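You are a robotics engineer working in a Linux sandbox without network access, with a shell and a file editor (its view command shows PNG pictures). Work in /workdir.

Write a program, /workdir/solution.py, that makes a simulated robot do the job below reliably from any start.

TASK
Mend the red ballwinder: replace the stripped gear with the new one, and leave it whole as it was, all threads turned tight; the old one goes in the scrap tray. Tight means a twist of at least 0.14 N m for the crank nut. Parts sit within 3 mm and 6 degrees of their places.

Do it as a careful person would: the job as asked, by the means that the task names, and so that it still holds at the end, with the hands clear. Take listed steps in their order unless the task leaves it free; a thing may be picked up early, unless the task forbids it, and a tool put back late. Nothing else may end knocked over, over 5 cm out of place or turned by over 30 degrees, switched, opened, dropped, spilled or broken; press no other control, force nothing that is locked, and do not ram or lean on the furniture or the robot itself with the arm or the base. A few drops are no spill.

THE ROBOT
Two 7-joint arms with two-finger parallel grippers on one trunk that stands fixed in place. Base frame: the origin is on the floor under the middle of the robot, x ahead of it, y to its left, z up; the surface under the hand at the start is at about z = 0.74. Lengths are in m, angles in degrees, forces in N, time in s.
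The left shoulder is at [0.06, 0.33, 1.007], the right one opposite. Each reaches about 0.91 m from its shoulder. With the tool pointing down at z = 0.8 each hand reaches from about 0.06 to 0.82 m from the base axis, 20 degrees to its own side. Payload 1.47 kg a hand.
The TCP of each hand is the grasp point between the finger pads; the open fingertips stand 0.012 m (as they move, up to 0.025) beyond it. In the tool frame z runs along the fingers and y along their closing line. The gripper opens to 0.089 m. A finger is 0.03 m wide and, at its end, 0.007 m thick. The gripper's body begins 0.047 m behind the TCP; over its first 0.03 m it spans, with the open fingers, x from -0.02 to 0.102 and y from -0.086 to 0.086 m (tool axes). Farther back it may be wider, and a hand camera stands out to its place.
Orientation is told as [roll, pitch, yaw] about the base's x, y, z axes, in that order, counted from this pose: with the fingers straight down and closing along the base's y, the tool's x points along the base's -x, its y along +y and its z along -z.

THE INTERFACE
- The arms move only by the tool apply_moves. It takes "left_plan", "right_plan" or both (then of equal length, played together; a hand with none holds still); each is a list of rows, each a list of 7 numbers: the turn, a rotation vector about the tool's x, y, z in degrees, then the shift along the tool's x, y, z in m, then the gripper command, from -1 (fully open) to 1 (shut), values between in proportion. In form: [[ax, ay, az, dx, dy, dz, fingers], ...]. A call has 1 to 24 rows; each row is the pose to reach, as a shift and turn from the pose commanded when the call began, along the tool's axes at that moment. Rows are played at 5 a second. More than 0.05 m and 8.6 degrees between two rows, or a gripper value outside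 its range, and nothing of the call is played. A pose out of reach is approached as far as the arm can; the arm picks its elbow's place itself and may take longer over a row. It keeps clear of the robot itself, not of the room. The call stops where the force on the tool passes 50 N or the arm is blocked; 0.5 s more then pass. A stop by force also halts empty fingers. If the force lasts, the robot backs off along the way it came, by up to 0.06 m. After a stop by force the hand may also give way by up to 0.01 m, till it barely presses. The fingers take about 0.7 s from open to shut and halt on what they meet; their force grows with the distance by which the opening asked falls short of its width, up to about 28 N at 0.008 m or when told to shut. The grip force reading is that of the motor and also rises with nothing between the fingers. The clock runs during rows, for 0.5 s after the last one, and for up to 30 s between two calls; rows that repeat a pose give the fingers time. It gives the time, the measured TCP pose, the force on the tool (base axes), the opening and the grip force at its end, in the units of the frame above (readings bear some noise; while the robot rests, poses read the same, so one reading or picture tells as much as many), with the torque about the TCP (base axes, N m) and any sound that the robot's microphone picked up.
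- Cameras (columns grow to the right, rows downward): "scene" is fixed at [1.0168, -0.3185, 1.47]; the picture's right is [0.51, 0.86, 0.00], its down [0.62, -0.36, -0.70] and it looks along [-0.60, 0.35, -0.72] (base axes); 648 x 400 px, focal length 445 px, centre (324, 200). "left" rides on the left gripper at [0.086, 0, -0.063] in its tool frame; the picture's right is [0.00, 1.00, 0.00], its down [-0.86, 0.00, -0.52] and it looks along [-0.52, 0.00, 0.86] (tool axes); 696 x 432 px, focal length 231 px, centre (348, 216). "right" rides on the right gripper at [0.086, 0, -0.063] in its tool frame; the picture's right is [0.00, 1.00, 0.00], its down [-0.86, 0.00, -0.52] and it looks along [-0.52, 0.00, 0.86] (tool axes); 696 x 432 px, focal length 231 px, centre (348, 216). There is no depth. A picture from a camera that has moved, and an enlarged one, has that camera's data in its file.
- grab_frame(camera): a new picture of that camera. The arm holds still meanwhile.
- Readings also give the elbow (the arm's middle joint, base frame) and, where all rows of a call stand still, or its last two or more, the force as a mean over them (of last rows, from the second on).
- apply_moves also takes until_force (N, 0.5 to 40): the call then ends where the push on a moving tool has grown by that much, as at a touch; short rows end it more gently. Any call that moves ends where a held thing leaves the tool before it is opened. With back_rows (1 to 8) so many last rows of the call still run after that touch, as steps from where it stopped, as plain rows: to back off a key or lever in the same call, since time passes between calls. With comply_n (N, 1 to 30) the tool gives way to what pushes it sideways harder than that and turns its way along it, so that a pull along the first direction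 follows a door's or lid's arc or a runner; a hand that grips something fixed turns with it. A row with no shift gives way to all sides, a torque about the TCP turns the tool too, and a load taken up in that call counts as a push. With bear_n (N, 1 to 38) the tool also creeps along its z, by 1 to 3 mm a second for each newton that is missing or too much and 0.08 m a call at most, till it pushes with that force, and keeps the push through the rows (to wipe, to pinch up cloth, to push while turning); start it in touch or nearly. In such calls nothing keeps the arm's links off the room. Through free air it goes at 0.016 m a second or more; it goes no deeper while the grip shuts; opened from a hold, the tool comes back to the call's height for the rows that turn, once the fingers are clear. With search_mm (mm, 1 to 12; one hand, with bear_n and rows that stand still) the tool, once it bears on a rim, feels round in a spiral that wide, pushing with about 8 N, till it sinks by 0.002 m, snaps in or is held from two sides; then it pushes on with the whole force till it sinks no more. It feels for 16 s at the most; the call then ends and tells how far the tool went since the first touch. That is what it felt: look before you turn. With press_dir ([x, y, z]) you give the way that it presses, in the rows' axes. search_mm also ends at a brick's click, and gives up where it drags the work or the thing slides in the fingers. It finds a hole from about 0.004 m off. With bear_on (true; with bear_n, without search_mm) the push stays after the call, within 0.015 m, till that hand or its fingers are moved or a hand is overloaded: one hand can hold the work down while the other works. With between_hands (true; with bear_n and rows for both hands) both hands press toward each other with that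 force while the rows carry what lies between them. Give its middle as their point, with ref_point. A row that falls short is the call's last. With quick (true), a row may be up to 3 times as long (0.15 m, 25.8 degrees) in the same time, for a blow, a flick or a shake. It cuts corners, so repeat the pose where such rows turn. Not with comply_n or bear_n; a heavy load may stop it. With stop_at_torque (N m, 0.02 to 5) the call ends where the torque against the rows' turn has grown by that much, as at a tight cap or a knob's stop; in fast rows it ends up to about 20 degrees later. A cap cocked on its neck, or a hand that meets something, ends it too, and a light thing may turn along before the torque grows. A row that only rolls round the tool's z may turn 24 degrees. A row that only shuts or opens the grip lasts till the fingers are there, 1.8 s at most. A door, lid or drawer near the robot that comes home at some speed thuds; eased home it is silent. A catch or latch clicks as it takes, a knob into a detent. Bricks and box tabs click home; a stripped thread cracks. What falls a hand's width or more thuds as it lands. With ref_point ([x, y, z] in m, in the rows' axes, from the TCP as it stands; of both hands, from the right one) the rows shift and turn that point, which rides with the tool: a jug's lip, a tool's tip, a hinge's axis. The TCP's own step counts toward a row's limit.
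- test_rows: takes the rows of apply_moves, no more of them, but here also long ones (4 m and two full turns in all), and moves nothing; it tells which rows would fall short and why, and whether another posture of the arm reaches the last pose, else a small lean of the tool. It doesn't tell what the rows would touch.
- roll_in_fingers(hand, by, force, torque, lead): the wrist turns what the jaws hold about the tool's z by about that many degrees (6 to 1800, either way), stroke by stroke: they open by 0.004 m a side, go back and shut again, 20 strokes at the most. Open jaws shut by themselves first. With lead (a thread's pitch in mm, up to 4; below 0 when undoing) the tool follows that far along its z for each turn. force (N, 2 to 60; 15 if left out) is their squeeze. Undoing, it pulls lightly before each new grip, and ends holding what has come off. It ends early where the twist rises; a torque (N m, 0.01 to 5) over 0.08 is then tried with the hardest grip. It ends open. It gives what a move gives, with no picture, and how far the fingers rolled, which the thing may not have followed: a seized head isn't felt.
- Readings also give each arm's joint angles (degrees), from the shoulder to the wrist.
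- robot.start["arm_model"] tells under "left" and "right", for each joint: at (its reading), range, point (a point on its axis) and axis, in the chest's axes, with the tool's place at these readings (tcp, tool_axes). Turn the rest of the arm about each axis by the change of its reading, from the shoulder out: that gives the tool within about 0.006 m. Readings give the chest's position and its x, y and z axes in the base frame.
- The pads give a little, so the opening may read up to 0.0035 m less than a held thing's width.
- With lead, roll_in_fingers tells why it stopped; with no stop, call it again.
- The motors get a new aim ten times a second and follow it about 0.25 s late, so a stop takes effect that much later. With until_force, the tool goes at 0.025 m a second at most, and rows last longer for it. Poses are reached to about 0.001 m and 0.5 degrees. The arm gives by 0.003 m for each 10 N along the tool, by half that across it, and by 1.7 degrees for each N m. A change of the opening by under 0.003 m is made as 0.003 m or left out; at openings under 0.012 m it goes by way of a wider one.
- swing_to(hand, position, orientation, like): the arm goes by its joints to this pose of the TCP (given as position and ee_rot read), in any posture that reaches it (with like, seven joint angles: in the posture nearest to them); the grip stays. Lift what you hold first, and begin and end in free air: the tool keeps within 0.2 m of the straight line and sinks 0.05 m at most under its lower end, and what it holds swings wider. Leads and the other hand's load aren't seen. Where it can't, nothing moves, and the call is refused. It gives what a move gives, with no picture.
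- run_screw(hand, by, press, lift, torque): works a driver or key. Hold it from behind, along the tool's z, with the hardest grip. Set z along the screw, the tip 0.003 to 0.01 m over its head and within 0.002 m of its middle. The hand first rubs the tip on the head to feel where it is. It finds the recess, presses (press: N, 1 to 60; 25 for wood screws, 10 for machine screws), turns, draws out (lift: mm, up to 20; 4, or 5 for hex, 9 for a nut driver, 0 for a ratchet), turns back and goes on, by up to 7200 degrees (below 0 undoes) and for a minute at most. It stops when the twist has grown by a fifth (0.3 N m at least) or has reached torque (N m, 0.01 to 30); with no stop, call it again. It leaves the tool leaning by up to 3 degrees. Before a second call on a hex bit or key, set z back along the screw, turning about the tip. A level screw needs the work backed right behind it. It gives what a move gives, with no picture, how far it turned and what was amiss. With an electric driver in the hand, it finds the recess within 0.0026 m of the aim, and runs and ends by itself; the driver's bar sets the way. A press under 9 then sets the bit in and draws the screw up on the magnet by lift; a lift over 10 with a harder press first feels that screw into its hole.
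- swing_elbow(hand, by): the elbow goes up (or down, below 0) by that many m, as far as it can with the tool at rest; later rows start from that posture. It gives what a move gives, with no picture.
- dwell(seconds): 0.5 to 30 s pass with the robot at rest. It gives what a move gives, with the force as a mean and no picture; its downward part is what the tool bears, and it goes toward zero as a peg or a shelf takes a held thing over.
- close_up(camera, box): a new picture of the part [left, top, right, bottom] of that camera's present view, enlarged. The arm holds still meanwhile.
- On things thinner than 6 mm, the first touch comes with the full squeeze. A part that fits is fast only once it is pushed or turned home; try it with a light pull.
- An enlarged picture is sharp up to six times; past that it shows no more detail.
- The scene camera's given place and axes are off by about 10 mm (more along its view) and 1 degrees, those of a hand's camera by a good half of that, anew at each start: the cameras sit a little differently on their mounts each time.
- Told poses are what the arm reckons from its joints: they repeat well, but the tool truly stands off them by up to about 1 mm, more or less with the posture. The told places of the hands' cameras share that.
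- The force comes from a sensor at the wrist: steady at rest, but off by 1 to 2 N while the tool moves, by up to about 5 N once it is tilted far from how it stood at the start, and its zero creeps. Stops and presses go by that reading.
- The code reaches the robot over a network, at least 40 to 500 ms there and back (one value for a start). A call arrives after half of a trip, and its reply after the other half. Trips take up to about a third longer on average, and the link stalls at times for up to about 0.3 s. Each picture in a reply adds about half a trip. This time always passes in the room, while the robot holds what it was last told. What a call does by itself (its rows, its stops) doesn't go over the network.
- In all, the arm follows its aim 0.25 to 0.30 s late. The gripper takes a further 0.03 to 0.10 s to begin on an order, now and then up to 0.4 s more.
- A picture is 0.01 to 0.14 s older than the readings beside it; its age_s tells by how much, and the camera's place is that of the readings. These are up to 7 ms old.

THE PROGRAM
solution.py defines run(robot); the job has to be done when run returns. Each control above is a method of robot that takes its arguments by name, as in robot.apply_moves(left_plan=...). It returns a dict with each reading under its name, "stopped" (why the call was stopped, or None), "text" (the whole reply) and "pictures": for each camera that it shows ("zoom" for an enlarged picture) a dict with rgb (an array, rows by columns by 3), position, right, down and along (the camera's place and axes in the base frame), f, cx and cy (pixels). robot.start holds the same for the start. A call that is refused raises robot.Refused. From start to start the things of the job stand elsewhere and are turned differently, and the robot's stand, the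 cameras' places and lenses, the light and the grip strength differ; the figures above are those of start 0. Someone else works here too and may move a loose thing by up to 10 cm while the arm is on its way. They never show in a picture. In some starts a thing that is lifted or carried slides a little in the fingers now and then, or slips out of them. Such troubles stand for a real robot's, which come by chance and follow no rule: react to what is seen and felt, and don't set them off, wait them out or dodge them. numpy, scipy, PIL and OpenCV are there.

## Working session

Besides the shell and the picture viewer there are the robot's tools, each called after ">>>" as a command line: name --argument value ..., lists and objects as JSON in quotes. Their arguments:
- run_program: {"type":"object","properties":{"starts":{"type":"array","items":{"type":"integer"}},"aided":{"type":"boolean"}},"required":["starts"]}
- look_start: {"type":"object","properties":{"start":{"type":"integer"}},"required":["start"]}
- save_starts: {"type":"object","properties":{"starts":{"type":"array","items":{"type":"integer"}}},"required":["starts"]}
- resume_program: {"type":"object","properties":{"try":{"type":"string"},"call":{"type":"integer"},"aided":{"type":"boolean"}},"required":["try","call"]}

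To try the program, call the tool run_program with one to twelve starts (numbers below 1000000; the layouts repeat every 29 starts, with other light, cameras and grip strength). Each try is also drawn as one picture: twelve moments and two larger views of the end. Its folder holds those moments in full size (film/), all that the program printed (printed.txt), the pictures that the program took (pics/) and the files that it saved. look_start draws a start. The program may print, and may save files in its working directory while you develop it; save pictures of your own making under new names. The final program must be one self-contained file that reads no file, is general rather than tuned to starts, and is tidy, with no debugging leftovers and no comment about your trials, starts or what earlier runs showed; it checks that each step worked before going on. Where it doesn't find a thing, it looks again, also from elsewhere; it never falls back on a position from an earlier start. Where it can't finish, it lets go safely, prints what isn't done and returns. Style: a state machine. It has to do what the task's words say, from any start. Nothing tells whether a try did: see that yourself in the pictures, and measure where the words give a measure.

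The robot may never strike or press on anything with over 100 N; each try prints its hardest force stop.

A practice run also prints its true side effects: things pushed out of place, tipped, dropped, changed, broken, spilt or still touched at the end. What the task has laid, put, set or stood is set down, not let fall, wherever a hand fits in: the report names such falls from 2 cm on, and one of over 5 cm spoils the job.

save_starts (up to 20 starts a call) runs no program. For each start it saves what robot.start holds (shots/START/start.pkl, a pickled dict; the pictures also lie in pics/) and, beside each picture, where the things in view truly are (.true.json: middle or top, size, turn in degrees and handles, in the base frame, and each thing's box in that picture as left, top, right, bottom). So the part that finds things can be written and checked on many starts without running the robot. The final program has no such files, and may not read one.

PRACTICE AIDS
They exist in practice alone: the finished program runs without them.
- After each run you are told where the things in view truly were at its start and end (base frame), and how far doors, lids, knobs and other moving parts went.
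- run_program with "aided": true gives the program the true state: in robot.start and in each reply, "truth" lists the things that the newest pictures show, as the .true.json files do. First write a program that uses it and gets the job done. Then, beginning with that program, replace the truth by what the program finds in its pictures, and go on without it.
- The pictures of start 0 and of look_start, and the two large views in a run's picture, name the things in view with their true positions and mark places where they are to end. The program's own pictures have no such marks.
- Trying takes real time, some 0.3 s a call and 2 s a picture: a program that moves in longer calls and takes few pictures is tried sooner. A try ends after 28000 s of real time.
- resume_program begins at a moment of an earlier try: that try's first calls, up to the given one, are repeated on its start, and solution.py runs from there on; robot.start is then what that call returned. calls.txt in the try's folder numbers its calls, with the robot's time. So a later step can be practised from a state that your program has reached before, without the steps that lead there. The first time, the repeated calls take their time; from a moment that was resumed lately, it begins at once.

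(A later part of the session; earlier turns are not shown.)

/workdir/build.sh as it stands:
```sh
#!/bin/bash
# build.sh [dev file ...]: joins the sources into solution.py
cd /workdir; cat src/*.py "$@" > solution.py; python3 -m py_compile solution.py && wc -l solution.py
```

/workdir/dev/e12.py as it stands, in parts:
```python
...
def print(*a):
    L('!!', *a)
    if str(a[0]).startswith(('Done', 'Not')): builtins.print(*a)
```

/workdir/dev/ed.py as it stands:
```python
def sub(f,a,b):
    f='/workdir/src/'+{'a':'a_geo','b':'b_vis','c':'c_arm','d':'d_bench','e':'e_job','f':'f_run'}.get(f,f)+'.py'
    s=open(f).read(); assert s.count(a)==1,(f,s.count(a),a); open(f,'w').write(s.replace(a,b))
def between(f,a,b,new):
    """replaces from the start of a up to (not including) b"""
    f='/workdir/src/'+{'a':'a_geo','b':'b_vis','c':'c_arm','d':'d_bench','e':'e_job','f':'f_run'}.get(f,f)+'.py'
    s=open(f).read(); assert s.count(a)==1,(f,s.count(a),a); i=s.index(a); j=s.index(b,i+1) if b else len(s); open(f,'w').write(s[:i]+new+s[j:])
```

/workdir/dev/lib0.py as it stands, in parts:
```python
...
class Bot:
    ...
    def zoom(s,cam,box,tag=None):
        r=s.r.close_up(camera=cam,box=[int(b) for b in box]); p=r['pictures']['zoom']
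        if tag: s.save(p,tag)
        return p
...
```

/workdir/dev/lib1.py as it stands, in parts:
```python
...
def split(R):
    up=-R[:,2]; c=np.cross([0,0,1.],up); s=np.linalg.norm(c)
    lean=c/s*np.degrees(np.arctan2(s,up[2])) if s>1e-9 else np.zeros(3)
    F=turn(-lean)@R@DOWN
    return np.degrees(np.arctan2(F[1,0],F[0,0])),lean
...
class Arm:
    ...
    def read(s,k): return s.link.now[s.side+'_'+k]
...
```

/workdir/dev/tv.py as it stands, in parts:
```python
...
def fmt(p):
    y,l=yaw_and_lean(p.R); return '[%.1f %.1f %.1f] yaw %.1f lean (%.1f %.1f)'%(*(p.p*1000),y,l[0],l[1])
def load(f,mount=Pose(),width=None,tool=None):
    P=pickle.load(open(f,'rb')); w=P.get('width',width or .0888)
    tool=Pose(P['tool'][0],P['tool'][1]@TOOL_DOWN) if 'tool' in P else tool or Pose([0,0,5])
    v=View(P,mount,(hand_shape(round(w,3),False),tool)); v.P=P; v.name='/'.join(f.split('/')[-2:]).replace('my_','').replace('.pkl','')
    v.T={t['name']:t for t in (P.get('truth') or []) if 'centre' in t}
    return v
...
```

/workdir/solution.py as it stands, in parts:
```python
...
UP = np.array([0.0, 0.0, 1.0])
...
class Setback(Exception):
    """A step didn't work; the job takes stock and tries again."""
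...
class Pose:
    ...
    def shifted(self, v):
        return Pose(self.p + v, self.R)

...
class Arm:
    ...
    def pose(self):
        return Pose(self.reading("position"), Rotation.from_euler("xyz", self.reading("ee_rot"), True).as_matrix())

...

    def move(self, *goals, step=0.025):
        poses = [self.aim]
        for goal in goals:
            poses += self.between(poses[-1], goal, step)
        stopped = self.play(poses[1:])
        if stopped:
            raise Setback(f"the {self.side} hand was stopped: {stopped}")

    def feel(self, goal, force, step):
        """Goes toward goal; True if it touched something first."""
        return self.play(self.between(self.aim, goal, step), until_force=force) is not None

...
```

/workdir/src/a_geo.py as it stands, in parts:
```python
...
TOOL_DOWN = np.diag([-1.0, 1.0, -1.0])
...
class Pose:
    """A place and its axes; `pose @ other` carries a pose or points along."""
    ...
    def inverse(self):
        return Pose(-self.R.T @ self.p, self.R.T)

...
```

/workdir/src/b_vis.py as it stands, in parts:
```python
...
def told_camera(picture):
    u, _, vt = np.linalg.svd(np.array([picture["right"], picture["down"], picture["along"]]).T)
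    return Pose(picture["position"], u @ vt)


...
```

>>> run_program --starts '[3101,3103,3106,3108,3111,3113,3116,3118,3120,3123,3125,3128]'

```text
start 3101: the program ran to its end; ended at 884 s after 300 calls; force stops 0; side effects: none; picture: runs/028_start3101/film.png
truly, at the start (base frame, m): ballwinder base middle [0.611, 0.042, 0.798], turned 24.0 degrees; new gear middle [0.767, 0.266, 0.765], turned -11.0 degrees; gear guard middle [0.579, 0.027, 0.78], turned 24.0 degrees; ballwinder crank middle [0.578, 0.006, 0.81], turned 24.0 degrees; crank nut middle [0.57, 0.023, 0.81], turned 24.0 degrees; scrap tray top [0.706, -0.166, 0.744], turned 101.0 degrees
truly, at the end (base frame, m): ballwinder base middle [0.611, 0.042, 0.798], turned 24.0 degrees; new gear middle [0.569, 0.024, 0.779], turned -36.0 degrees; gear guard middle [0.579, 0.027, 0.78], turned 24.0 degrees; ballwinder crank middle [0.577, 0.007, 0.81], turned 23.0 degrees; crank nut middle [0.57, 0.023, 0.81], turned 164.0 degrees; stripped gear middle [0.705, -0.165, 0.76], turned 4.0 degrees; scrap tray top [0.706, -0.166, 0.744], turned 101.0 degrees
Done: the new gear is in, the nut is tight and the old gear is in the tray.

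start 3103: the program ran to its end; ended at 1175 s after 395 calls; force stops 0; side effects: none; picture: runs/028_start3103/film.png
truly, at the start (base frame, m): ballwinder base middle [0.572, -0.045, 0.798], turned 55.0 degrees; new gear middle [0.601, 0.236, 0.765], turned -50.0 degrees; gear guard middle [0.552, -0.074, 0.78], turned 55.0 degrees; ballwinder crank middle [0.562, -0.092, 0.81], turned 55.0 degrees; crank nut middle [0.547, -0.082, 0.81], turned 55.0 degrees; stripped gear middle [0.547, -0.082, 0.779], turned 55.0 degrees; scrap tray top [0.648, -0.279, 0.744], turned 88.0 degrees; repair board middle [0.635, 0.203, 0.751], turned 96.0 degrees; scrap tray middle [0.648, -0.279, 0.75], turned 88.0 degrees
truly, at the end (base frame, m): ballwinder base middle [0.571, -0.045, 0.798], turned 55.0 degrees; gear guard middle [0.551, -0.074, 0.78], turned 55.0 degrees; ballwinder crank middle [0.561, -0.093, 0.81], turned 53.0 degrees; crank nut middle [0.546, -0.082, 0.81], turned 43.0 degrees; stripped gear middle [0.65, -0.278, 0.76], turned 37.0 degrees; scrap tray top [0.648, -0.279, 0.744], turned 88.0 degrees; scrap tray middle [0.648, -0.279, 0.75], turned 88.0 degrees; repair board middle [0.635, 0.203, 0.751], turned 96.0 degrees
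PUT_DOWN: the left hand was stopped: stopped in row 8 (left hand): the held thing left the tool; the commanded pose is now the measured one
PUT_DOWN: the nut isn't where it was
FIT: the right hand was stopped: stopped in row 12 (right hand): the held thing left the tool; the commanded pose is now the measured one
Done: the new gear is in, the nut is tight and the old gear is in the tray.

start 3106: the program ran to its end; ended at 797 s after 290 calls; force stops 0; side effects: none; picture: runs/028_start3106/film.png
truly, at the start (base frame, m): ballwinder base middle [0.579, 0.035, 0.798], turned -77.0 degrees; new gear middle [0.666, -0.309, 0.762], turned -147.0 degrees; gear guard middle [0.571, 0.069, 0.78], turned -77.0 degrees; ballwinder crank middle [0.55, 0.074, 0.81], turned -77.0 degrees; crank nut middle [0.569, 0.079, 0.81], turned -77.0 degrees; scrap tray top [0.661, 0.217, 0.744], turned -85.0 degrees; scrap tray middle [0.661, 0.217, 0.75], turned -85.0 degrees; small yellow t-shirt middle [0.653, 0.417, 0.751], its own corners (two of the hem, then the upper outer ends) [[0.688, 0.311, 0.754], [0.612, 0.306, 0.748], [0.588, 0.383, 0.749], [0.72, 0.393, 0.751]], the middle of its top edge [0.665, 0.307, 0.75], 27% lying open
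truly, at the end (base frame, m): ballwinder base middle [0.579, 0.035, 0.798], turned -77.0 degrees; new gear middle [0.569, 0.079, 0.779], turned -138.0 degrees; gear guard middle [0.571, 0.07, 0.78], turned -77.0 degrees; ballwinder crank middle [0.551, 0.075, 0.81], turned -79.0 degrees; crank nut middle [0.569, 0.079, 0.81], turned -63.0 degrees; stripped gear middle [0.661, 0.217, 0.76], turned -58.0 degrees; scrap tray top [0.661, 0.217, 0.744], turned -85.0 degrees; bead organiser red lid middle [0.287, -0.549, 0.786], turned to -0.0 degrees (shut 0.0, open 110.0); bead organiser orange lid middle [0.247, -0.551, 0.786], turned to -0.0 degrees (shut 0.0, open 110.0); bead organiser yellow lid middle [0.208, -0.553, 0.786], turned to -0.0 degrees (shut 0.0, open 110.0); bead organiser green lid middle [0.168, -0.556, 0.786], turned to -0.0 degrees (shut 0.0, open 110.0); bead organiser middle [0.188, -0.557, 0.772], turned -176.0 degrees; small yellow t-shirt middle [0.653, 0.417, 0.751], its own corners (two of the hem, then the upper outer ends) [[0.688, 0.311, 0.754], [0.612, 0.306, 0.748], [0.588, 0.383, 0.749], [0.72, 0.393, 0.751]], the middle of its top edge [0.665, 0.307, 0.75], 27% lying open; bead organiser blue lid middle [0.129, -0.558, 0.786], turned to -0.0 degrees (shut 0.0, open 110.0)
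truly, parts that move: bead organiser red lid turns from 0 (shut) to 110 (open) degrees: -0 at the start, -0 to -0 on the way, -0 at the end; bead organiser orange lid turns from 0 (shut) to 110 (open) degrees: -0 at the start, -0 to -0 on the way, -0 at the end; bead organiser yellow lid turns from 0 (shut) to 110 (open) degrees: -0 at the start, -0 to -0 on the way, -0 at the end; bead organiser green lid turns from 0 (shut) to 110 (open) degrees: -0 at the start, -0 to -0 on the way, -0 at the end; bead organiser blue lid turns from 0 (shut) to 110 (open) degrees: -0 at the start, -0 to -0 on the way, -0 at the end
Done: the new gear is in, the nut is tight and the old gear is in the tray.

start 3108: the program ran to its end; ended at 976 s after 359 calls; force stops 0; side effects: none; picture: runs/028_start3108/film.png
truly, at the start (base frame, m): ballwinder base middle [0.643, 0.015, 0.798], turned 103.0 degrees; new gear middle [0.679, 0.217, 0.765], turned 33.0 degrees; gear guard middle [0.651, -0.019, 0.78], turned 103.0 degrees; ballwinder crank middle [0.672, -0.024, 0.81], turned 103.0 degrees; crank nut middle [0.653, -0.029, 0.81], turned 103.0 degrees; stripped gear middle [0.653, -0.028, 0.779], turned 103.0 degrees; scrap tray top [0.771, -0.252, 0.744], turned 102.0 degrees; repair board middle [0.721, 0.214, 0.751], turned 101.0 degrees
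truly, at the end (base frame, m): ballwinder base middle [0.643, 0.015, 0.798], turned 103.0 degrees; new gear middle [0.653, -0.029, 0.779], turned -16.0 degrees; gear guard middle [0.652, -0.018, 0.78], turned 103.0 degrees; ballwinder crank middle [0.672, -0.024, 0.81], turned 102.0 degrees; crank nut middle [0.654, -0.029, 0.81], turned 162.0 degrees; stripped gear middle [0.772, -0.252, 0.76], turned 118.0 degrees; scrap tray top [0.771, -0.252, 0.744], turned 102.0 degrees
FIT: the left hand was stopped: stopped in row 1 (left hand): the held thing left the tool; the commanded pose is now the measured one
PICK: the fingers didn't close on the guard
PICK: the guard isn't where it was
Done: the new gear is in, the nut is tight and the old gear is in the tray.

start 3111: the program ran to its end; ended at 925 s after 286 calls; force stops 0; side effects: none; picture: runs/028_start3111/film.png
truly, at the start (base frame, m): ballwinder base middle [0.659, -0.051, 0.798], turned 122.0 degrees; new gear middle [0.747, 0.204, 0.764], turned 157.0 degrees; gear guard middle [0.678, -0.081, 0.78], turned 122.0 degrees; ballwinder crank middle [0.699, -0.079, 0.81], turned 122.0 degrees; crank nut middle [0.683, -0.089, 0.81], turned 122.0 degrees; stripped gear middle [0.683, -0.089, 0.779], turned 122.0 degrees; scrap tray top [0.756, -0.281, 0.744], turned 95.0 degrees; scrap tray middle [0.756, -0.281, 0.75], turned 95.0 degrees
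truly, at the end (base frame, m): ballwinder base middle [0.659, -0.051, 0.798], turned 122.0 degrees; new gear middle [0.682, -0.089, 0.779], turned 62.0 degrees; gear guard middle [0.678, -0.081, 0.78], turned 122.0 degrees; ballwinder crank middle [0.698, -0.079, 0.81], turned 121.0 degrees; crank nut middle [0.683, -0.089, 0.81], turned -29.0 degrees; stripped gear middle [0.748, -0.281, 0.76], turned 102.0 degrees; scrap tray top [0.756, -0.281, 0.744], turned 95.0 degrees
Done: the new gear is in, the nut is tight and the old gear is in the tray.

start 3113: the program ran to its end; ended at 886 s after 323 calls; force stops 0; side effects: none; picture: runs/028_start3113/film.png
truly, at the start (base frame, m): ballwinder base middle [0.699, 0.037, 0.798], turned 36.0 degrees; new gear middle [0.777, 0.277, 0.765], turned 82.0 degrees; gear guard middle [0.67, 0.016, 0.78], turned 36.0 degrees; ballwinder crank middle [0.674, -0.005, 0.81], turned 36.0 degrees; crank nut middle [0.662, 0.011, 0.81], turned 36.0 degrees; scrap tray top [0.748, -0.212, 0.744], turned 88.0 degrees
truly, at the end (base frame, m): ballwinder base middle [0.698, 0.037, 0.798], turned 36.0 degrees; new gear middle [0.662, 0.011, 0.779], turned 96.0 degrees; gear guard middle [0.67, 0.016, 0.78], turned 36.0 degrees; ballwinder crank middle [0.673, -0.005, 0.81], turned 34.0 degrees; crank nut middle [0.662, 0.01, 0.81], turned 77.0 degrees; stripped gear middle [0.739, -0.213, 0.76], turned 22.0 degrees; scrap tray top [0.748, -0.212, 0.744], turned 88.0 degrees
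FIT: the right hand met something on its way down
RECOVER: the nut is caught on something
Done: the new gear is in, the nut is tight and the old gear is in the tray.

start 3116: the program ran to its end; ended at 864 s after 285 calls; force stops 0; side effects: none; picture: runs/028_start3116/film.png
truly, at the start (base frame, m): ballwinder base middle [0.69, 0.076, 0.798], turned 60.0 degrees; new gear middle [0.574, 0.3, 0.765], turned -118.0 degrees; gear guard middle [0.672, 0.045, 0.78], turned 60.0 degrees; ballwinder crank middle [0.684, 0.027, 0.81], turned 60.0 degrees; crank nut middle [0.667, 0.036, 0.81], turned 60.0 degrees; stripped gear middle [0.667, 0.036, 0.779], turned 60.0 degrees; scrap tray top [0.72, -0.198, 0.744], turned 78.0 degrees; repair board middle [0.632, 0.274, 0.751], turned 106.0 degrees
truly, at the end (base frame, m): ballwinder base middle [0.689, 0.076, 0.798], turned 60.0 degrees; new gear middle [0.667, 0.037, 0.779], turned -119.0 degrees; gear guard middle [0.673, 0.045, 0.78], turned 60.0 degrees; ballwinder crank middle [0.683, 0.027, 0.81], turned 59.0 degrees; crank nut middle [0.667, 0.037, 0.81], turned -107.0 degrees; stripped gear middle [0.721, -0.198, 0.76], turned 40.0 degrees; scrap tray top [0.72, -0.198, 0.744], turned 78.0 degrees; repair board middle [0.632, 0.275, 0.751], turned 106.0 degrees
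Done: the new gear is in, the nut is tight and the old gear is in the tray.

start 3118: the program ran to its end; ended at 879 s after 301 calls; force stops 0; side effects: none; picture: runs/028_start3118/film.png
truly, at the start (base frame, m): ballwinder base middle [0.612, 0.003, 0.798], turned 58.0 degrees; new gear middle [0.627, 0.281, 0.765], turned -145.0 degrees; gear guard middle [0.593, -0.027, 0.78], turned 58.0 degrees; ballwinder crank middle [0.604, -0.045, 0.81], turned 58.0 degrees; crank nut middle [0.588, -0.035, 0.81], turned 58.0 degrees; stripped gear middle [0.588, -0.035, 0.779], turned 58.0 degrees; scrap tray top [0.687, -0.219, 0.744], turned 81.0 degrees; repair board middle [0.64, 0.247, 0.751], turned 96.0 degrees; scrap tray middle [0.687, -0.219, 0.75], turned 81.0 degrees; small yellow t-shirt middle [0.664, -0.425, 0.751], its own corners (two of the hem, then the upper outer ends) [[0.636, -0.316, 0.754], [0.712, -0.316, 0.748], [0.731, -0.395, 0.749], [0.599, -0.396, 0.751]], the middle of its top edge [0.659, -0.314, 0.75], 27% lying open
truly, at the end (base frame, m): ballwinder base middle [0.612, 0.003, 0.798], turned 58.0 degrees; new gear middle [0.587, -0.035, 0.779], turned 178.0 degrees; gear guard middle [0.593, -0.027, 0.78], turned 58.0 degrees; ballwinder crank middle [0.603, -0.044, 0.81], turned 58.0 degrees; crank nut middle [0.587, -0.035, 0.81], turned 102.0 degrees; stripped gear middle [0.687, -0.219, 0.76], turned 36.0 degrees; scrap tray top [0.687, -0.219, 0.744], turned 81.0 degrees; repair board middle [0.64, 0.247, 0.751], turned 96.0 degrees; small yellow t-shirt middle [0.664, -0.425, 0.751], its own corners (two of the hem, then the upper outer ends) [[0.636, -0.316, 0.754], [0.712, -0.316,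 0.748], [0.731, -0.395, 0.749], [0.599, -0.396, 0.751]], the middle of its top edge [0.659, -0.314, 0.75], 27% lying open
Done: the new gear is in, the nut is tight and the old gear is in the tray.

start 3120: the program ran to its end; ended at 897 s after 292 calls; force stops 0; side effects: none; picture: runs/028_start3120/film.png
truly, at the start (base frame, m): ballwinder base middle [0.638, 0.027, 0.798], turned -108.0 degrees; new gear middle [0.737, -0.269, 0.765], turned -159.0 degrees; gear guard middle [0.649, 0.061, 0.78], turned -108.0 degrees; ballwinder crank middle [0.634, 0.076, 0.81], turned -108.0 degrees; crank nut middle [0.652, 0.07, 0.81], turned -108.0 degrees; scrap tray top [0.689, 0.234, 0.744], turned -80.0 degrees; scrap tray middle [0.689, 0.234, 0.75], turned -80.0 degrees; small yellow t-shirt middle [0.63, 0.44, 0.751], its own corners (two of the hem, then the upper outer ends) [[0.671, 0.335, 0.754], [0.596, 0.326, 0.748], [0.567, 0.402, 0.749], [0.698, 0.419, 0.751]], the middle of its top edge [0.649, 0.33, 0.75], 27% lying open
truly, at the end (base frame, m): ballwinder base middle [0.638, 0.028, 0.798], turned -108.0 degrees; new gear middle [0.652, 0.07, 0.779], turned -108.0 degrees; gear guard middle [0.649, 0.061, 0.78], turned -108.0 degrees; ballwinder crank middle [0.634, 0.077, 0.81], turned -110.0 degrees; crank nut middle [0.652, 0.071, 0.81], turned 18.0 degrees; stripped gear middle [0.689, 0.234, 0.76], turned -87.0 degrees; scrap tray top [0.689, 0.234, 0.744], turned -80.0 degrees; bead organiser red lid middle [0.319, -0.545, 0.786], turned to -0.0 degrees (shut 0.0, open 110.0); bead organiser orange lid middle [0.279, -0.55, 0.786], turned to -0.0 degrees (shut 0.0, open 110.0); bead organiser yellow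 lid middle [0.24, -0.554, 0.786], turned to -0.0 degrees (shut 0.0, open 110.0); bead organiser green lid middle [0.2, -0.559, 0.786], turned to -0.0 degrees (shut 0.0, open 110.0); bead organiser middle [0.22, -0.559, 0.772], turned -173.0 degrees; bead organiser blue lid middle [0.161, -0.564, 0.786], turned to -0.0 degrees (shut 0.0, open 110.0); small yellow t-shirt middle [0.63, 0.44, 0.751], its own corners (two of the hem, then the upper outer ends) [[0.671, 0.335, 0.754], [0.596, 0.326, 0.748], [0.567, 0.402, 0.749], [0.698, 0.419, 0.751]], the middle of its top edge [0.649, 0.33, 0.75], 27% lying open; bead organiser purple lid middle [0.122, -0.568, 0.786], turned to -0.0 degrees (shut 0.0, open 110.0)
truly, parts that move: bead organiser red lid turns from 0 (shut) to 110 (open) degrees: -0 at the start, -0 to -0 on the way, -0 at the end; bead organiser orange lid turns from 0 (shut) to 110 (open) degrees: -0 at the start, -0 to -0 on the way, -0 at the end; bead organiser yellow lid turns from 0 (shut) to 110 (open) degrees: -0 at the start, -0 to -0 on the way, -0 at the end; bead organiser green lid turns from 0 (shut) to 110 (open) degrees: -0 at the start, -0 to -0 on the way, -0 at the end; bead organiser blue lid turns from 0 (shut) to 110 (open) degrees: -0 at the start, -0 to -0 on the way, -0 at the end; bead organiser purple lid turns from 0 (shut) to 110 (open) degrees: -0 at the start, -0 to -0 on the way, -0 at the end
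Done: the new gear is in, the nut is tight and the old gear is in the tray.

start 3123: the program ran to its end; ended at 793 s after 264 calls; force stops 0; side effects: none; picture: runs/028_start3123/film.png
truly, at the start (base frame, m): ballwinder base middle [0.525, 0.001, 0.798], turned 81.0 degrees; new gear middle [0.698, 0.235, 0.764], turned -77.0 degrees; gear guard middle [0.519, -0.034, 0.78], turned 81.0 degrees; ballwinder crank middle [0.536, -0.047, 0.81], turned 81.0 degrees; crank nut middle [0.517, -0.044, 0.81], turned 81.0 degrees; scrap tray top [0.639, -0.198, 0.744], turned 82.0 degrees; scrap tray middle [0.639, -0.198, 0.75], turned 82.0 degrees
truly, at the end (base frame, m): ballwinder base middle [0.524, 0.0, 0.798], turned 80.0 degrees; new gear middle [0.517, -0.044, 0.779], turned -99.0 degrees; gear guard middle [0.519, -0.035, 0.78], turned 80.0 degrees; ballwinder crank middle [0.535, -0.047, 0.81], turned 79.0 degrees; crank nut middle [0.517, -0.044, 0.81], turned -161.0 degrees; stripped gear middle [0.64, -0.197, 0.76], turned 58.0 degrees; scrap tray top [0.639, -0.198, 0.744], turned 82.0 degrees; repair board middle [0.638, 0.247, 0.751], turned 81.0 degrees; small yellow t-shirt middle [0.66, -0.436, 0.751], its own corners (two of the hem, then the upper outer ends) [[0.633, -0.327, 0.754], [0.708, -0.328, 0.748], [0.727, -0.406, 0.749], [0.595, -0.407, 0.751]], the middle of its top edge [0.656, -0.325, 0.75], 27% lying open
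Done: the new gear is in, the nut is tight and the old gear is in the tray.

start 3125: the program ran to its end; ended at 852 s after 312 calls; force stops 0; side effects: none; picture: runs/028_start3125/film.png
truly, at the start (base frame, m): ballwinder base middle [0.603, -0.064, 0.798], turned 48.0 degrees; new gear middle [0.727, 0.128, 0.765], turned -134.0 degrees; gear guard middle [0.58, -0.09, 0.78], turned 48.0 degrees; ballwinder crank middle [0.588, -0.11, 0.81], turned 48.0 degrees; crank nut middle [0.574, -0.097, 0.81], turned 48.0 degrees; stripped gear middle [0.574, -0.097, 0.779], turned 48.0 degrees; scrap tray top [0.74, -0.258, 0.744], turned 90.0 degrees; scrap tray middle [0.74, -0.258, 0.75], turned 90.0 degrees; small yellow t-shirt middle [0.71, -0.498, 0.751], its own corners (two of the hem, then the upper outer ends) [[0.685, -0.388, 0.754], [0.76, -0.39, 0.748], [0.777, -0.469, 0.749], [0.645, -0.467, 0.751]], the middle of its top edge [0.707, -0.387, 0.75], 27% lying open
truly, at the end (base frame, m): ballwinder base middle [0.603, -0.064, 0.798], turned 48.0 degrees; new gear middle [0.573, -0.097, 0.779], turned -130.0 degrees; gear guard middle [0.58, -0.09, 0.78], turned 48.0 degrees; ballwinder crank middle [0.587, -0.11, 0.81], turned 48.0 degrees; crank nut middle [0.573, -0.097, 0.81], turned 94.0 degrees; stripped gear middle [0.741, -0.259, 0.76], turned 29.0 degrees; scrap tray top [0.74, -0.258, 0.744], turned 90.0 degrees
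FIT: the left hand was stopped: stopped in row 10 (left hand): the held thing left the tool; the commanded pose is now the measured one
Done: the new gear is in, the nut is tight and the old gear is in the tray.

start 3128: the program ran to its end; ended at 867 s after 338 calls; force stops 0; side effects: none; picture: runs/028_start3128/film.png
truly, at the start (base frame, m): ballwinder base middle [0.548, -0.087, 0.798], turned 142.0 degrees; new gear middle [0.696, 0.181, 0.763], turned -94.0 degrees; gear guard middle [0.576, -0.108, 0.78], turned 142.0 degrees; ballwinder crank middle [0.595, -0.099, 0.81], turned 142.0 degrees; crank nut middle [0.584, -0.114, 0.81], turned 142.0 degrees; scrap tray top [0.669, -0.27, 0.744], turned 101.0 degrees
truly, at the end (base frame, m): ballwinder base middle [0.548, -0.086, 0.798], turned 142.0 degrees; new gear middle [0.584, -0.114, 0.779], turned -97.0 degrees; gear guard middle [0.576, -0.108, 0.78], turned 142.0 degrees; ballwinder crank middle [0.595, -0.099, 0.81], turned 142.0 degrees; crank nut middle [0.584, -0.114, 0.81], turned 59.0 degrees; stripped gear middle [0.67, -0.272, 0.76], turned 123.0 degrees; scrap tray top [0.669, -0.27, 0.744], turned 101.0 degrees; small yellow t-shirt middle [0.643, -0.518, 0.751], its own corners (two of the hem, then the upper outer ends) [[0.618, -0.408, 0.754], [0.693, -0.41, 0.748], [0.71, -0.489, 0.749], [0.579, -0.487, 0.751]], the middle of its top edge [0.64, -0.407, 0.75], 27% lying open; scrap tray middle [0.669, -0.27, 0.75], turned 101.0 degrees
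Done: the new gear is in, the nut is tight and the old gear is in the tray.
```

View /workdir/runs/028_start3103/film.png

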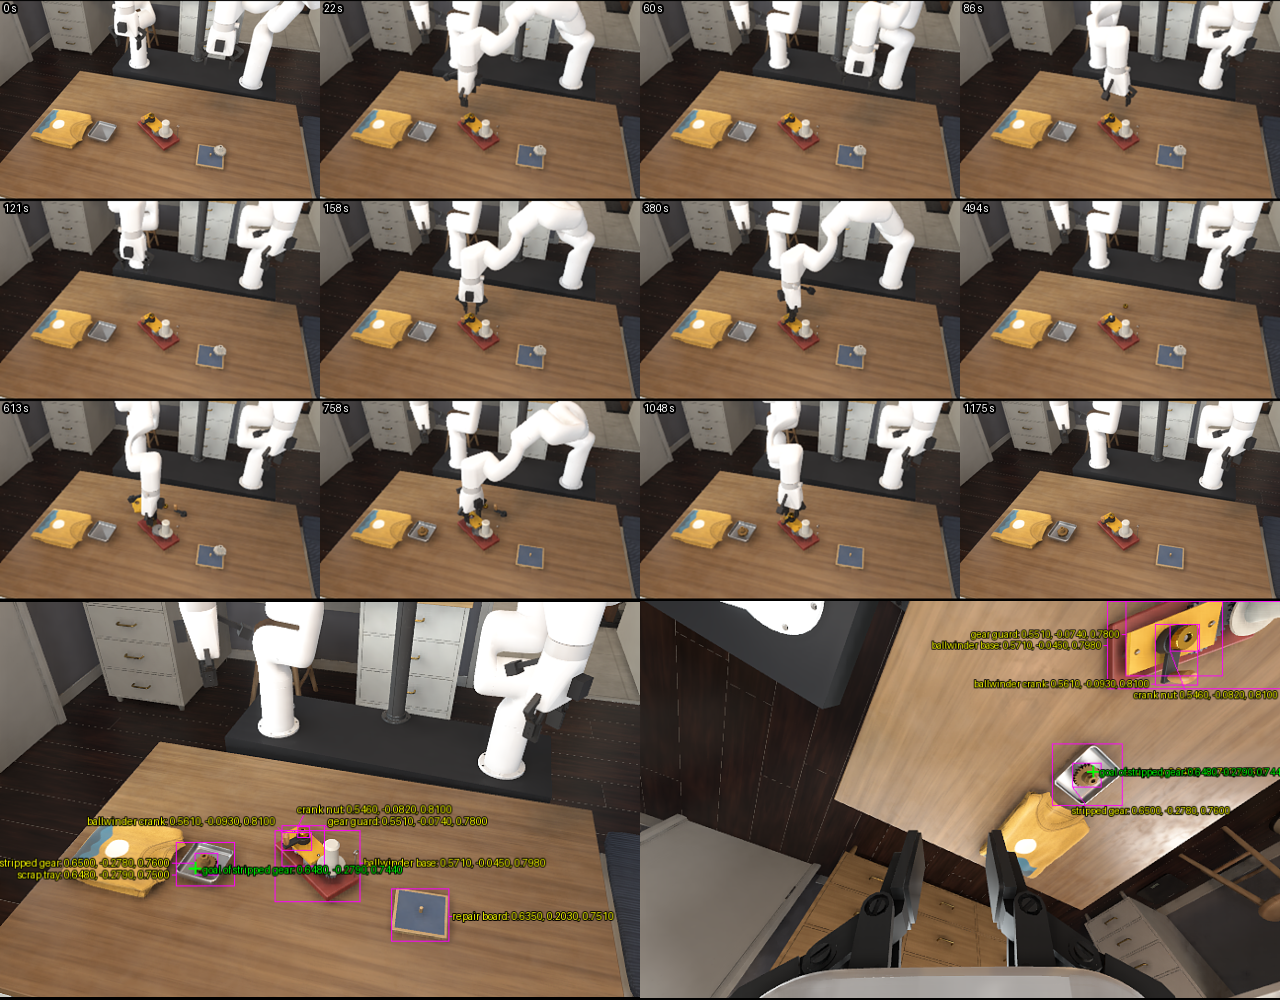

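```bash
cd /workdir && md5sum solution.py; ls runs/028_start3113 ; ls runs/028_start3113/pics | grep png | tail -24 | tr '\n' ' '; echo; grep -vE 'apply_moves' runs/028_start3113/calls.txt | tail -30 | tr '\n' ';'; echo; ls runs/028_start3103/pics | grep png | tail -4
```

```text
7d414dd450a8c33d81ff3e4f7d2fc98b  solution.py
calls.txt
film
film.png
pics
printed.txt
solution.py
224_zoom.png 228_zoom.png 242_zoom.png 245_zoom.png 247_zoom.png 258_zoom.png 264_zoom.png 275_zoom.png 277_zoom.png 279_zoom.png 291_zoom.png 295_zoom.png 302_zoom.png 304_zoom.png 306_zoom.png 316_zoom.png 318_zoom.png 330_zoom.png 335_zoom.png 343_zoom.png 353_zoom.png 356_zoom.png 358_zoom.png 359_zoom.png 
193 534.9 s close_up;197 543.8 s close_up;210 558.9 s close_up;213 565.7 s close_up;215 568.9 s close_up;225 583.1 s close_up;227 590.0 s swing_to;228 593.4 s swing_to;231 599.1 s close_up;241 610.6 s close_up;243 616.5 s close_up;245 619.0 s close_up;256 654.5 s close_up;260 660.1 s close_up;267 668.8 s close_up;269 673.4 s close_up;271 675.9 s close_up;280 686.8 s close_up;282 689.4 s close_up;294 708.3 s close_up;297 769.3 s roll_in_fingers;298 769.5 s close_up;304 833.8 s roll_in_fingers;305 833.9 s close_up;314 867.6 s roll_in_fingers;315 867.7 s close_up;318 872.2 s close_up;320 876.8 s close_up;321 877.0 s close_up;323 886.1 s swing_to;
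434_zoom.png
437_zoom.png
440_zoom.png
441_zoom.png
```

```bash
cd /workdir && python - <<'EOF'
import cv2,glob,numpy as np
def pics(run):
    T=[float(l.split()[1]) for l in open(f'runs/{run}/calls.txt') if 'close_up' in l]
    F=sorted(glob.glob(f'runs/{run}/pics/*zoom.png')); assert len(T)==len(F),(len(T),len(F))
    return list(zip(T,F))
def tile(t,f):
    im=cv2.resize(cv2.imread(f),(400,248)); cv2.putText(im,f'{f[14:18]} {t:.0f}s',(4,18),0,.6,(0,255,0),2); return im
a=[p for p in pics('028_start3103') if 700<p[0]<760][-4:]
b=[p for p in pics('028_start3113') if 660<p[0]<710 or 870<p[0]<874]
b=b+[p for p in pics('028_start3103')][-3:-2]
print(len(a),len(b))
L=[tile(*p) for p in a+b][-12:]
cv2.imwrite('/tmp/m.png',np.vstack([np.hstack(L[i:i+3]) for i in range(0,12,3)]))
EOF
sed -n '269,295p' runs/028_start3113/calls.txt | tr '\n' ';' | sed 's/ s apply_moves//g'
```

```text
4 9
269 673.4 s close_up;270 675.7;271 675.9 s close_up;272 677.4;273 678.3;274 679.2;275 680.1;276 681.4;277 682.8;278 684.3;279 686.7;280 686.8 s close_up;281 689.2;282 689.4 s close_up;283 690.9;284 691.8;285 692.7;286 693.5;287 694.8;288 695.7;289 697.2;290 702.7;291 705.4;292 706.3;293 708.2;294 708.3 s close_up;295 709.7;
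```

View /tmp/m.png

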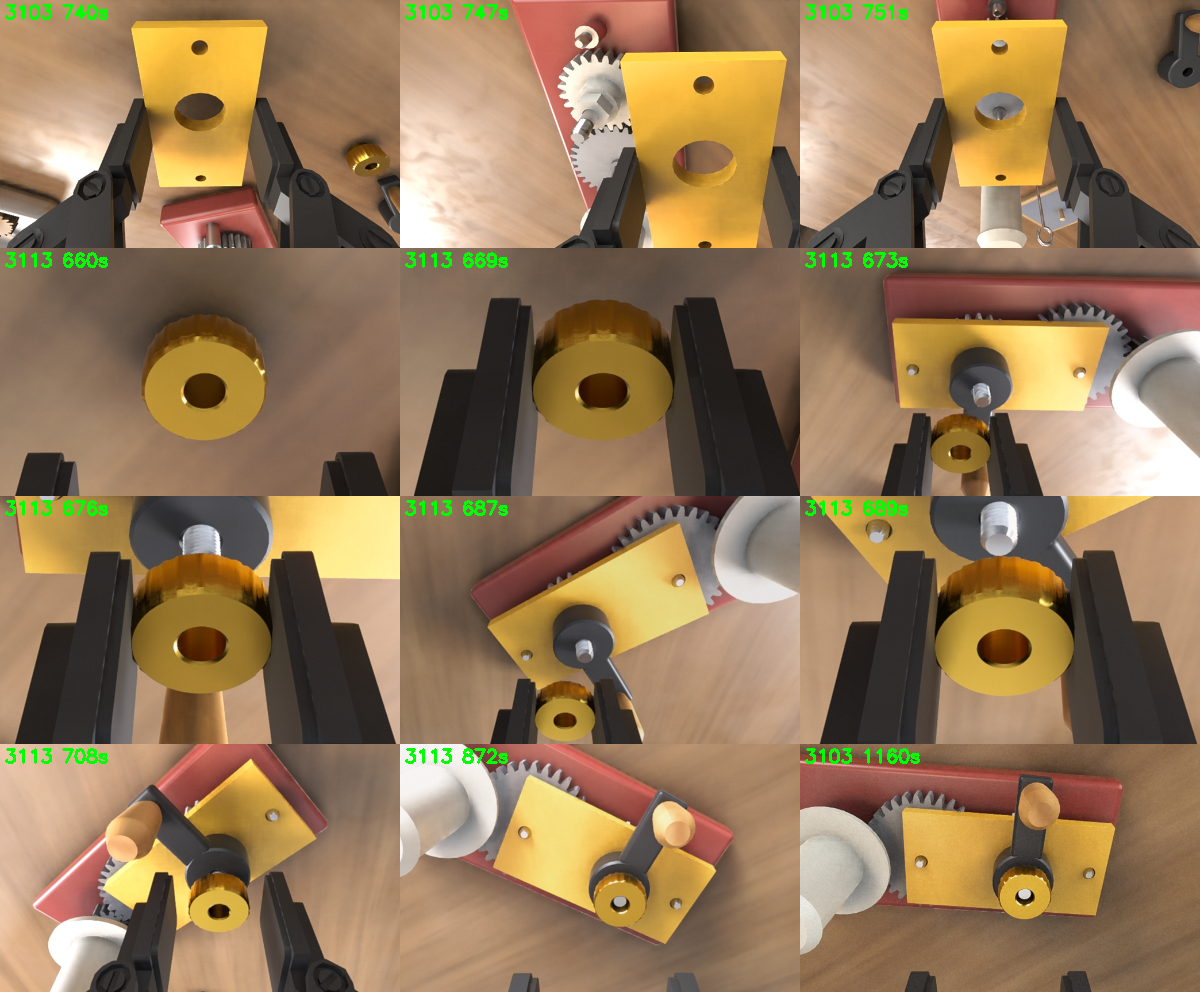

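```bash
cd /workdir && cat > dev/t33.py <<'EOF'
exec(open('/workdir/dev/tv.py').read())
run='028_start3113'
T=[float(l.split()[1]) for l in open(f'runs/{run}/calls.txt') if 'close_up' in l]
F=sorted(glob.glob(f'runs/{run}/pics/*zoom.png'))
m=told_camera(dict(position=[.086,0,-.063],right=[0,1,0],down=[-.855,0,-.518],along=[-.518,0,.855]))
for t,f in zip(T,F):
    if 670<t<770:
        j=json.load(open(glob.glob(f[:-4]+'*.json')[0]))
        if t<674: print(j)
        h=told_camera(j)@m.inverse@Pose(R=TOOL_DOWN); print(t,f[-12:],fmt(h))
EOF
python dev/t33.py
```

```text
{'position': [0.608, 0.0624, 0.917], 'right': [0.7967, 0.6044, -0.0046], 'down': [0.5227, -0.6852, 0.5073], 'along': [0.3034, -0.4065, -0.8618], 'f': 482.8, 'cx': 269.7, 'cy': 212.9, 'age_s': 0.047}
673.4 304_zoom.png [659.3 -5.7 852.9] yaw -52.8 lean (0.4 0.6)
675.9 306_zoom.png [661.1 9.0 852.1] yaw -52.8 lean (0.4 0.7)
686.8 316_zoom.png [652.4 -3.3 857.7] yaw -83.7 lean (0.2 -0.0)
689.4 318_zoom.png [661.7 8.7 857.8] yaw -84.2 lean (0.2 0.0)
708.3 330_zoom.png [663.5 11.1 839.6] yaw 84.0 lean (-0.6 0.3)
769.5 335_zoom.png [663.1 11.9 835.7] yaw 123.6 lean (-0.5 0.9)
```

```bash
cd /workdir && sed -i 's/670<t<770/595<t<672/; /print(j)/d' dev/t33.py && python dev/t33.py; sed -n '245,267p' runs/028_start3113/calls.txt | tr '\n' ';' | sed 's/ s apply_moves//g'; echo; python - <<'EOF'
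import glob,re
out=[]
for f in sorted(glob.glob('runs/02[467]_*/my_log.txt')):
    t=open(f).read(); t=t[t.rindex('== FIT nut'):]
    z=re.findall(r'pic \d+ \w+ \[\S+ \S+ ([\d.]+)\]',t)[1]; out.append(z)
print('hand height over the spindle with the nut:',' '.join(sorted(out)))
EOF
```

```text
599.1 264_zoom.png [459.8 22.1 820.4] yaw -97.1 lean (12.3 -1.0)
610.6 275_zoom.png [461.0 32.6 793.8] yaw -97.5 lean (12.0 -1.4)
616.5 277_zoom.png [658.3 -4.8 853.8] yaw -53.5 lean (-0.4 -0.0)
619.0 279_zoom.png [661.1 9.4 854.7] yaw -53.5 lean (-0.3 -0.0)
654.5 291_zoom.png [660.1 11.7 861.0] yaw -53.8 lean (-0.1 -0.3)
660.1 295_zoom.png [538.7 -2.5 817.2] yaw -51.2 lean (0.1 0.4)
668.8 302_zoom.png [539.8 -3.7 789.4] yaw -51.0 lean (0.3 0.6)
245 619.0 s close_up;246 620.6;247 621.7;248 622.8;249 623.9;250 625.0;251 627.3;252 633.1;253 651.2;254 652.7;255 654.4;256 654.5 s close_up;257 656.2;258 659.1;259 660.0;260 660.1 s close_up;261 661.2;262 664.1;263 665.0;264 665.8;265 666.9;266 668.6;267 668.8 s close_up;
hand height over the spindle with the nut: 854.2 854.4 854.4 854.7 855.1 855.1 855.3 855.3 855.4 855.4 855.4 855.4 855.5 855.5 855.5 855.7 855.8 855.8 855.8 855.8 855.9 855.9 855.9 855.9 856.0 856.2 856.2 856.2 856.2 856.3 856.5 856.6 856.6 856.9 857.1 857.5
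```

```bash
cd /workdir && cat > /tmp/e5.py <<'EOF'
exec(open('/workdir/dev/ed.py').read())
sub('c','''    def move(self, *goals, step=0.025):
''','''    def move(self, *goals, step=0.025):
        """Goes through free air, and takes up any sag of the aim that a press has left."""
''')
sub('c','''            raise Setback(f"the {self.side} hand was stopped: {stopped}")
''','''            raise Setback(f"the {self.side} hand was stopped: {stopped}")
        sag = self.aim.p[2] - self.pose.p[2]
        if abs(sag) > 0.002:
            self.aim = self.aim.shifted(-sag * UP)
''')
EOF
python /tmp/e5.py && ./build.sh && md5sum solution.py && mkdir -p dev/old/src_029 && cp src/*.py dev/old/src_029/
```

```text
1895 solution.py
e59399c0af6a76048b2673b46fe3837a  solution.py
```

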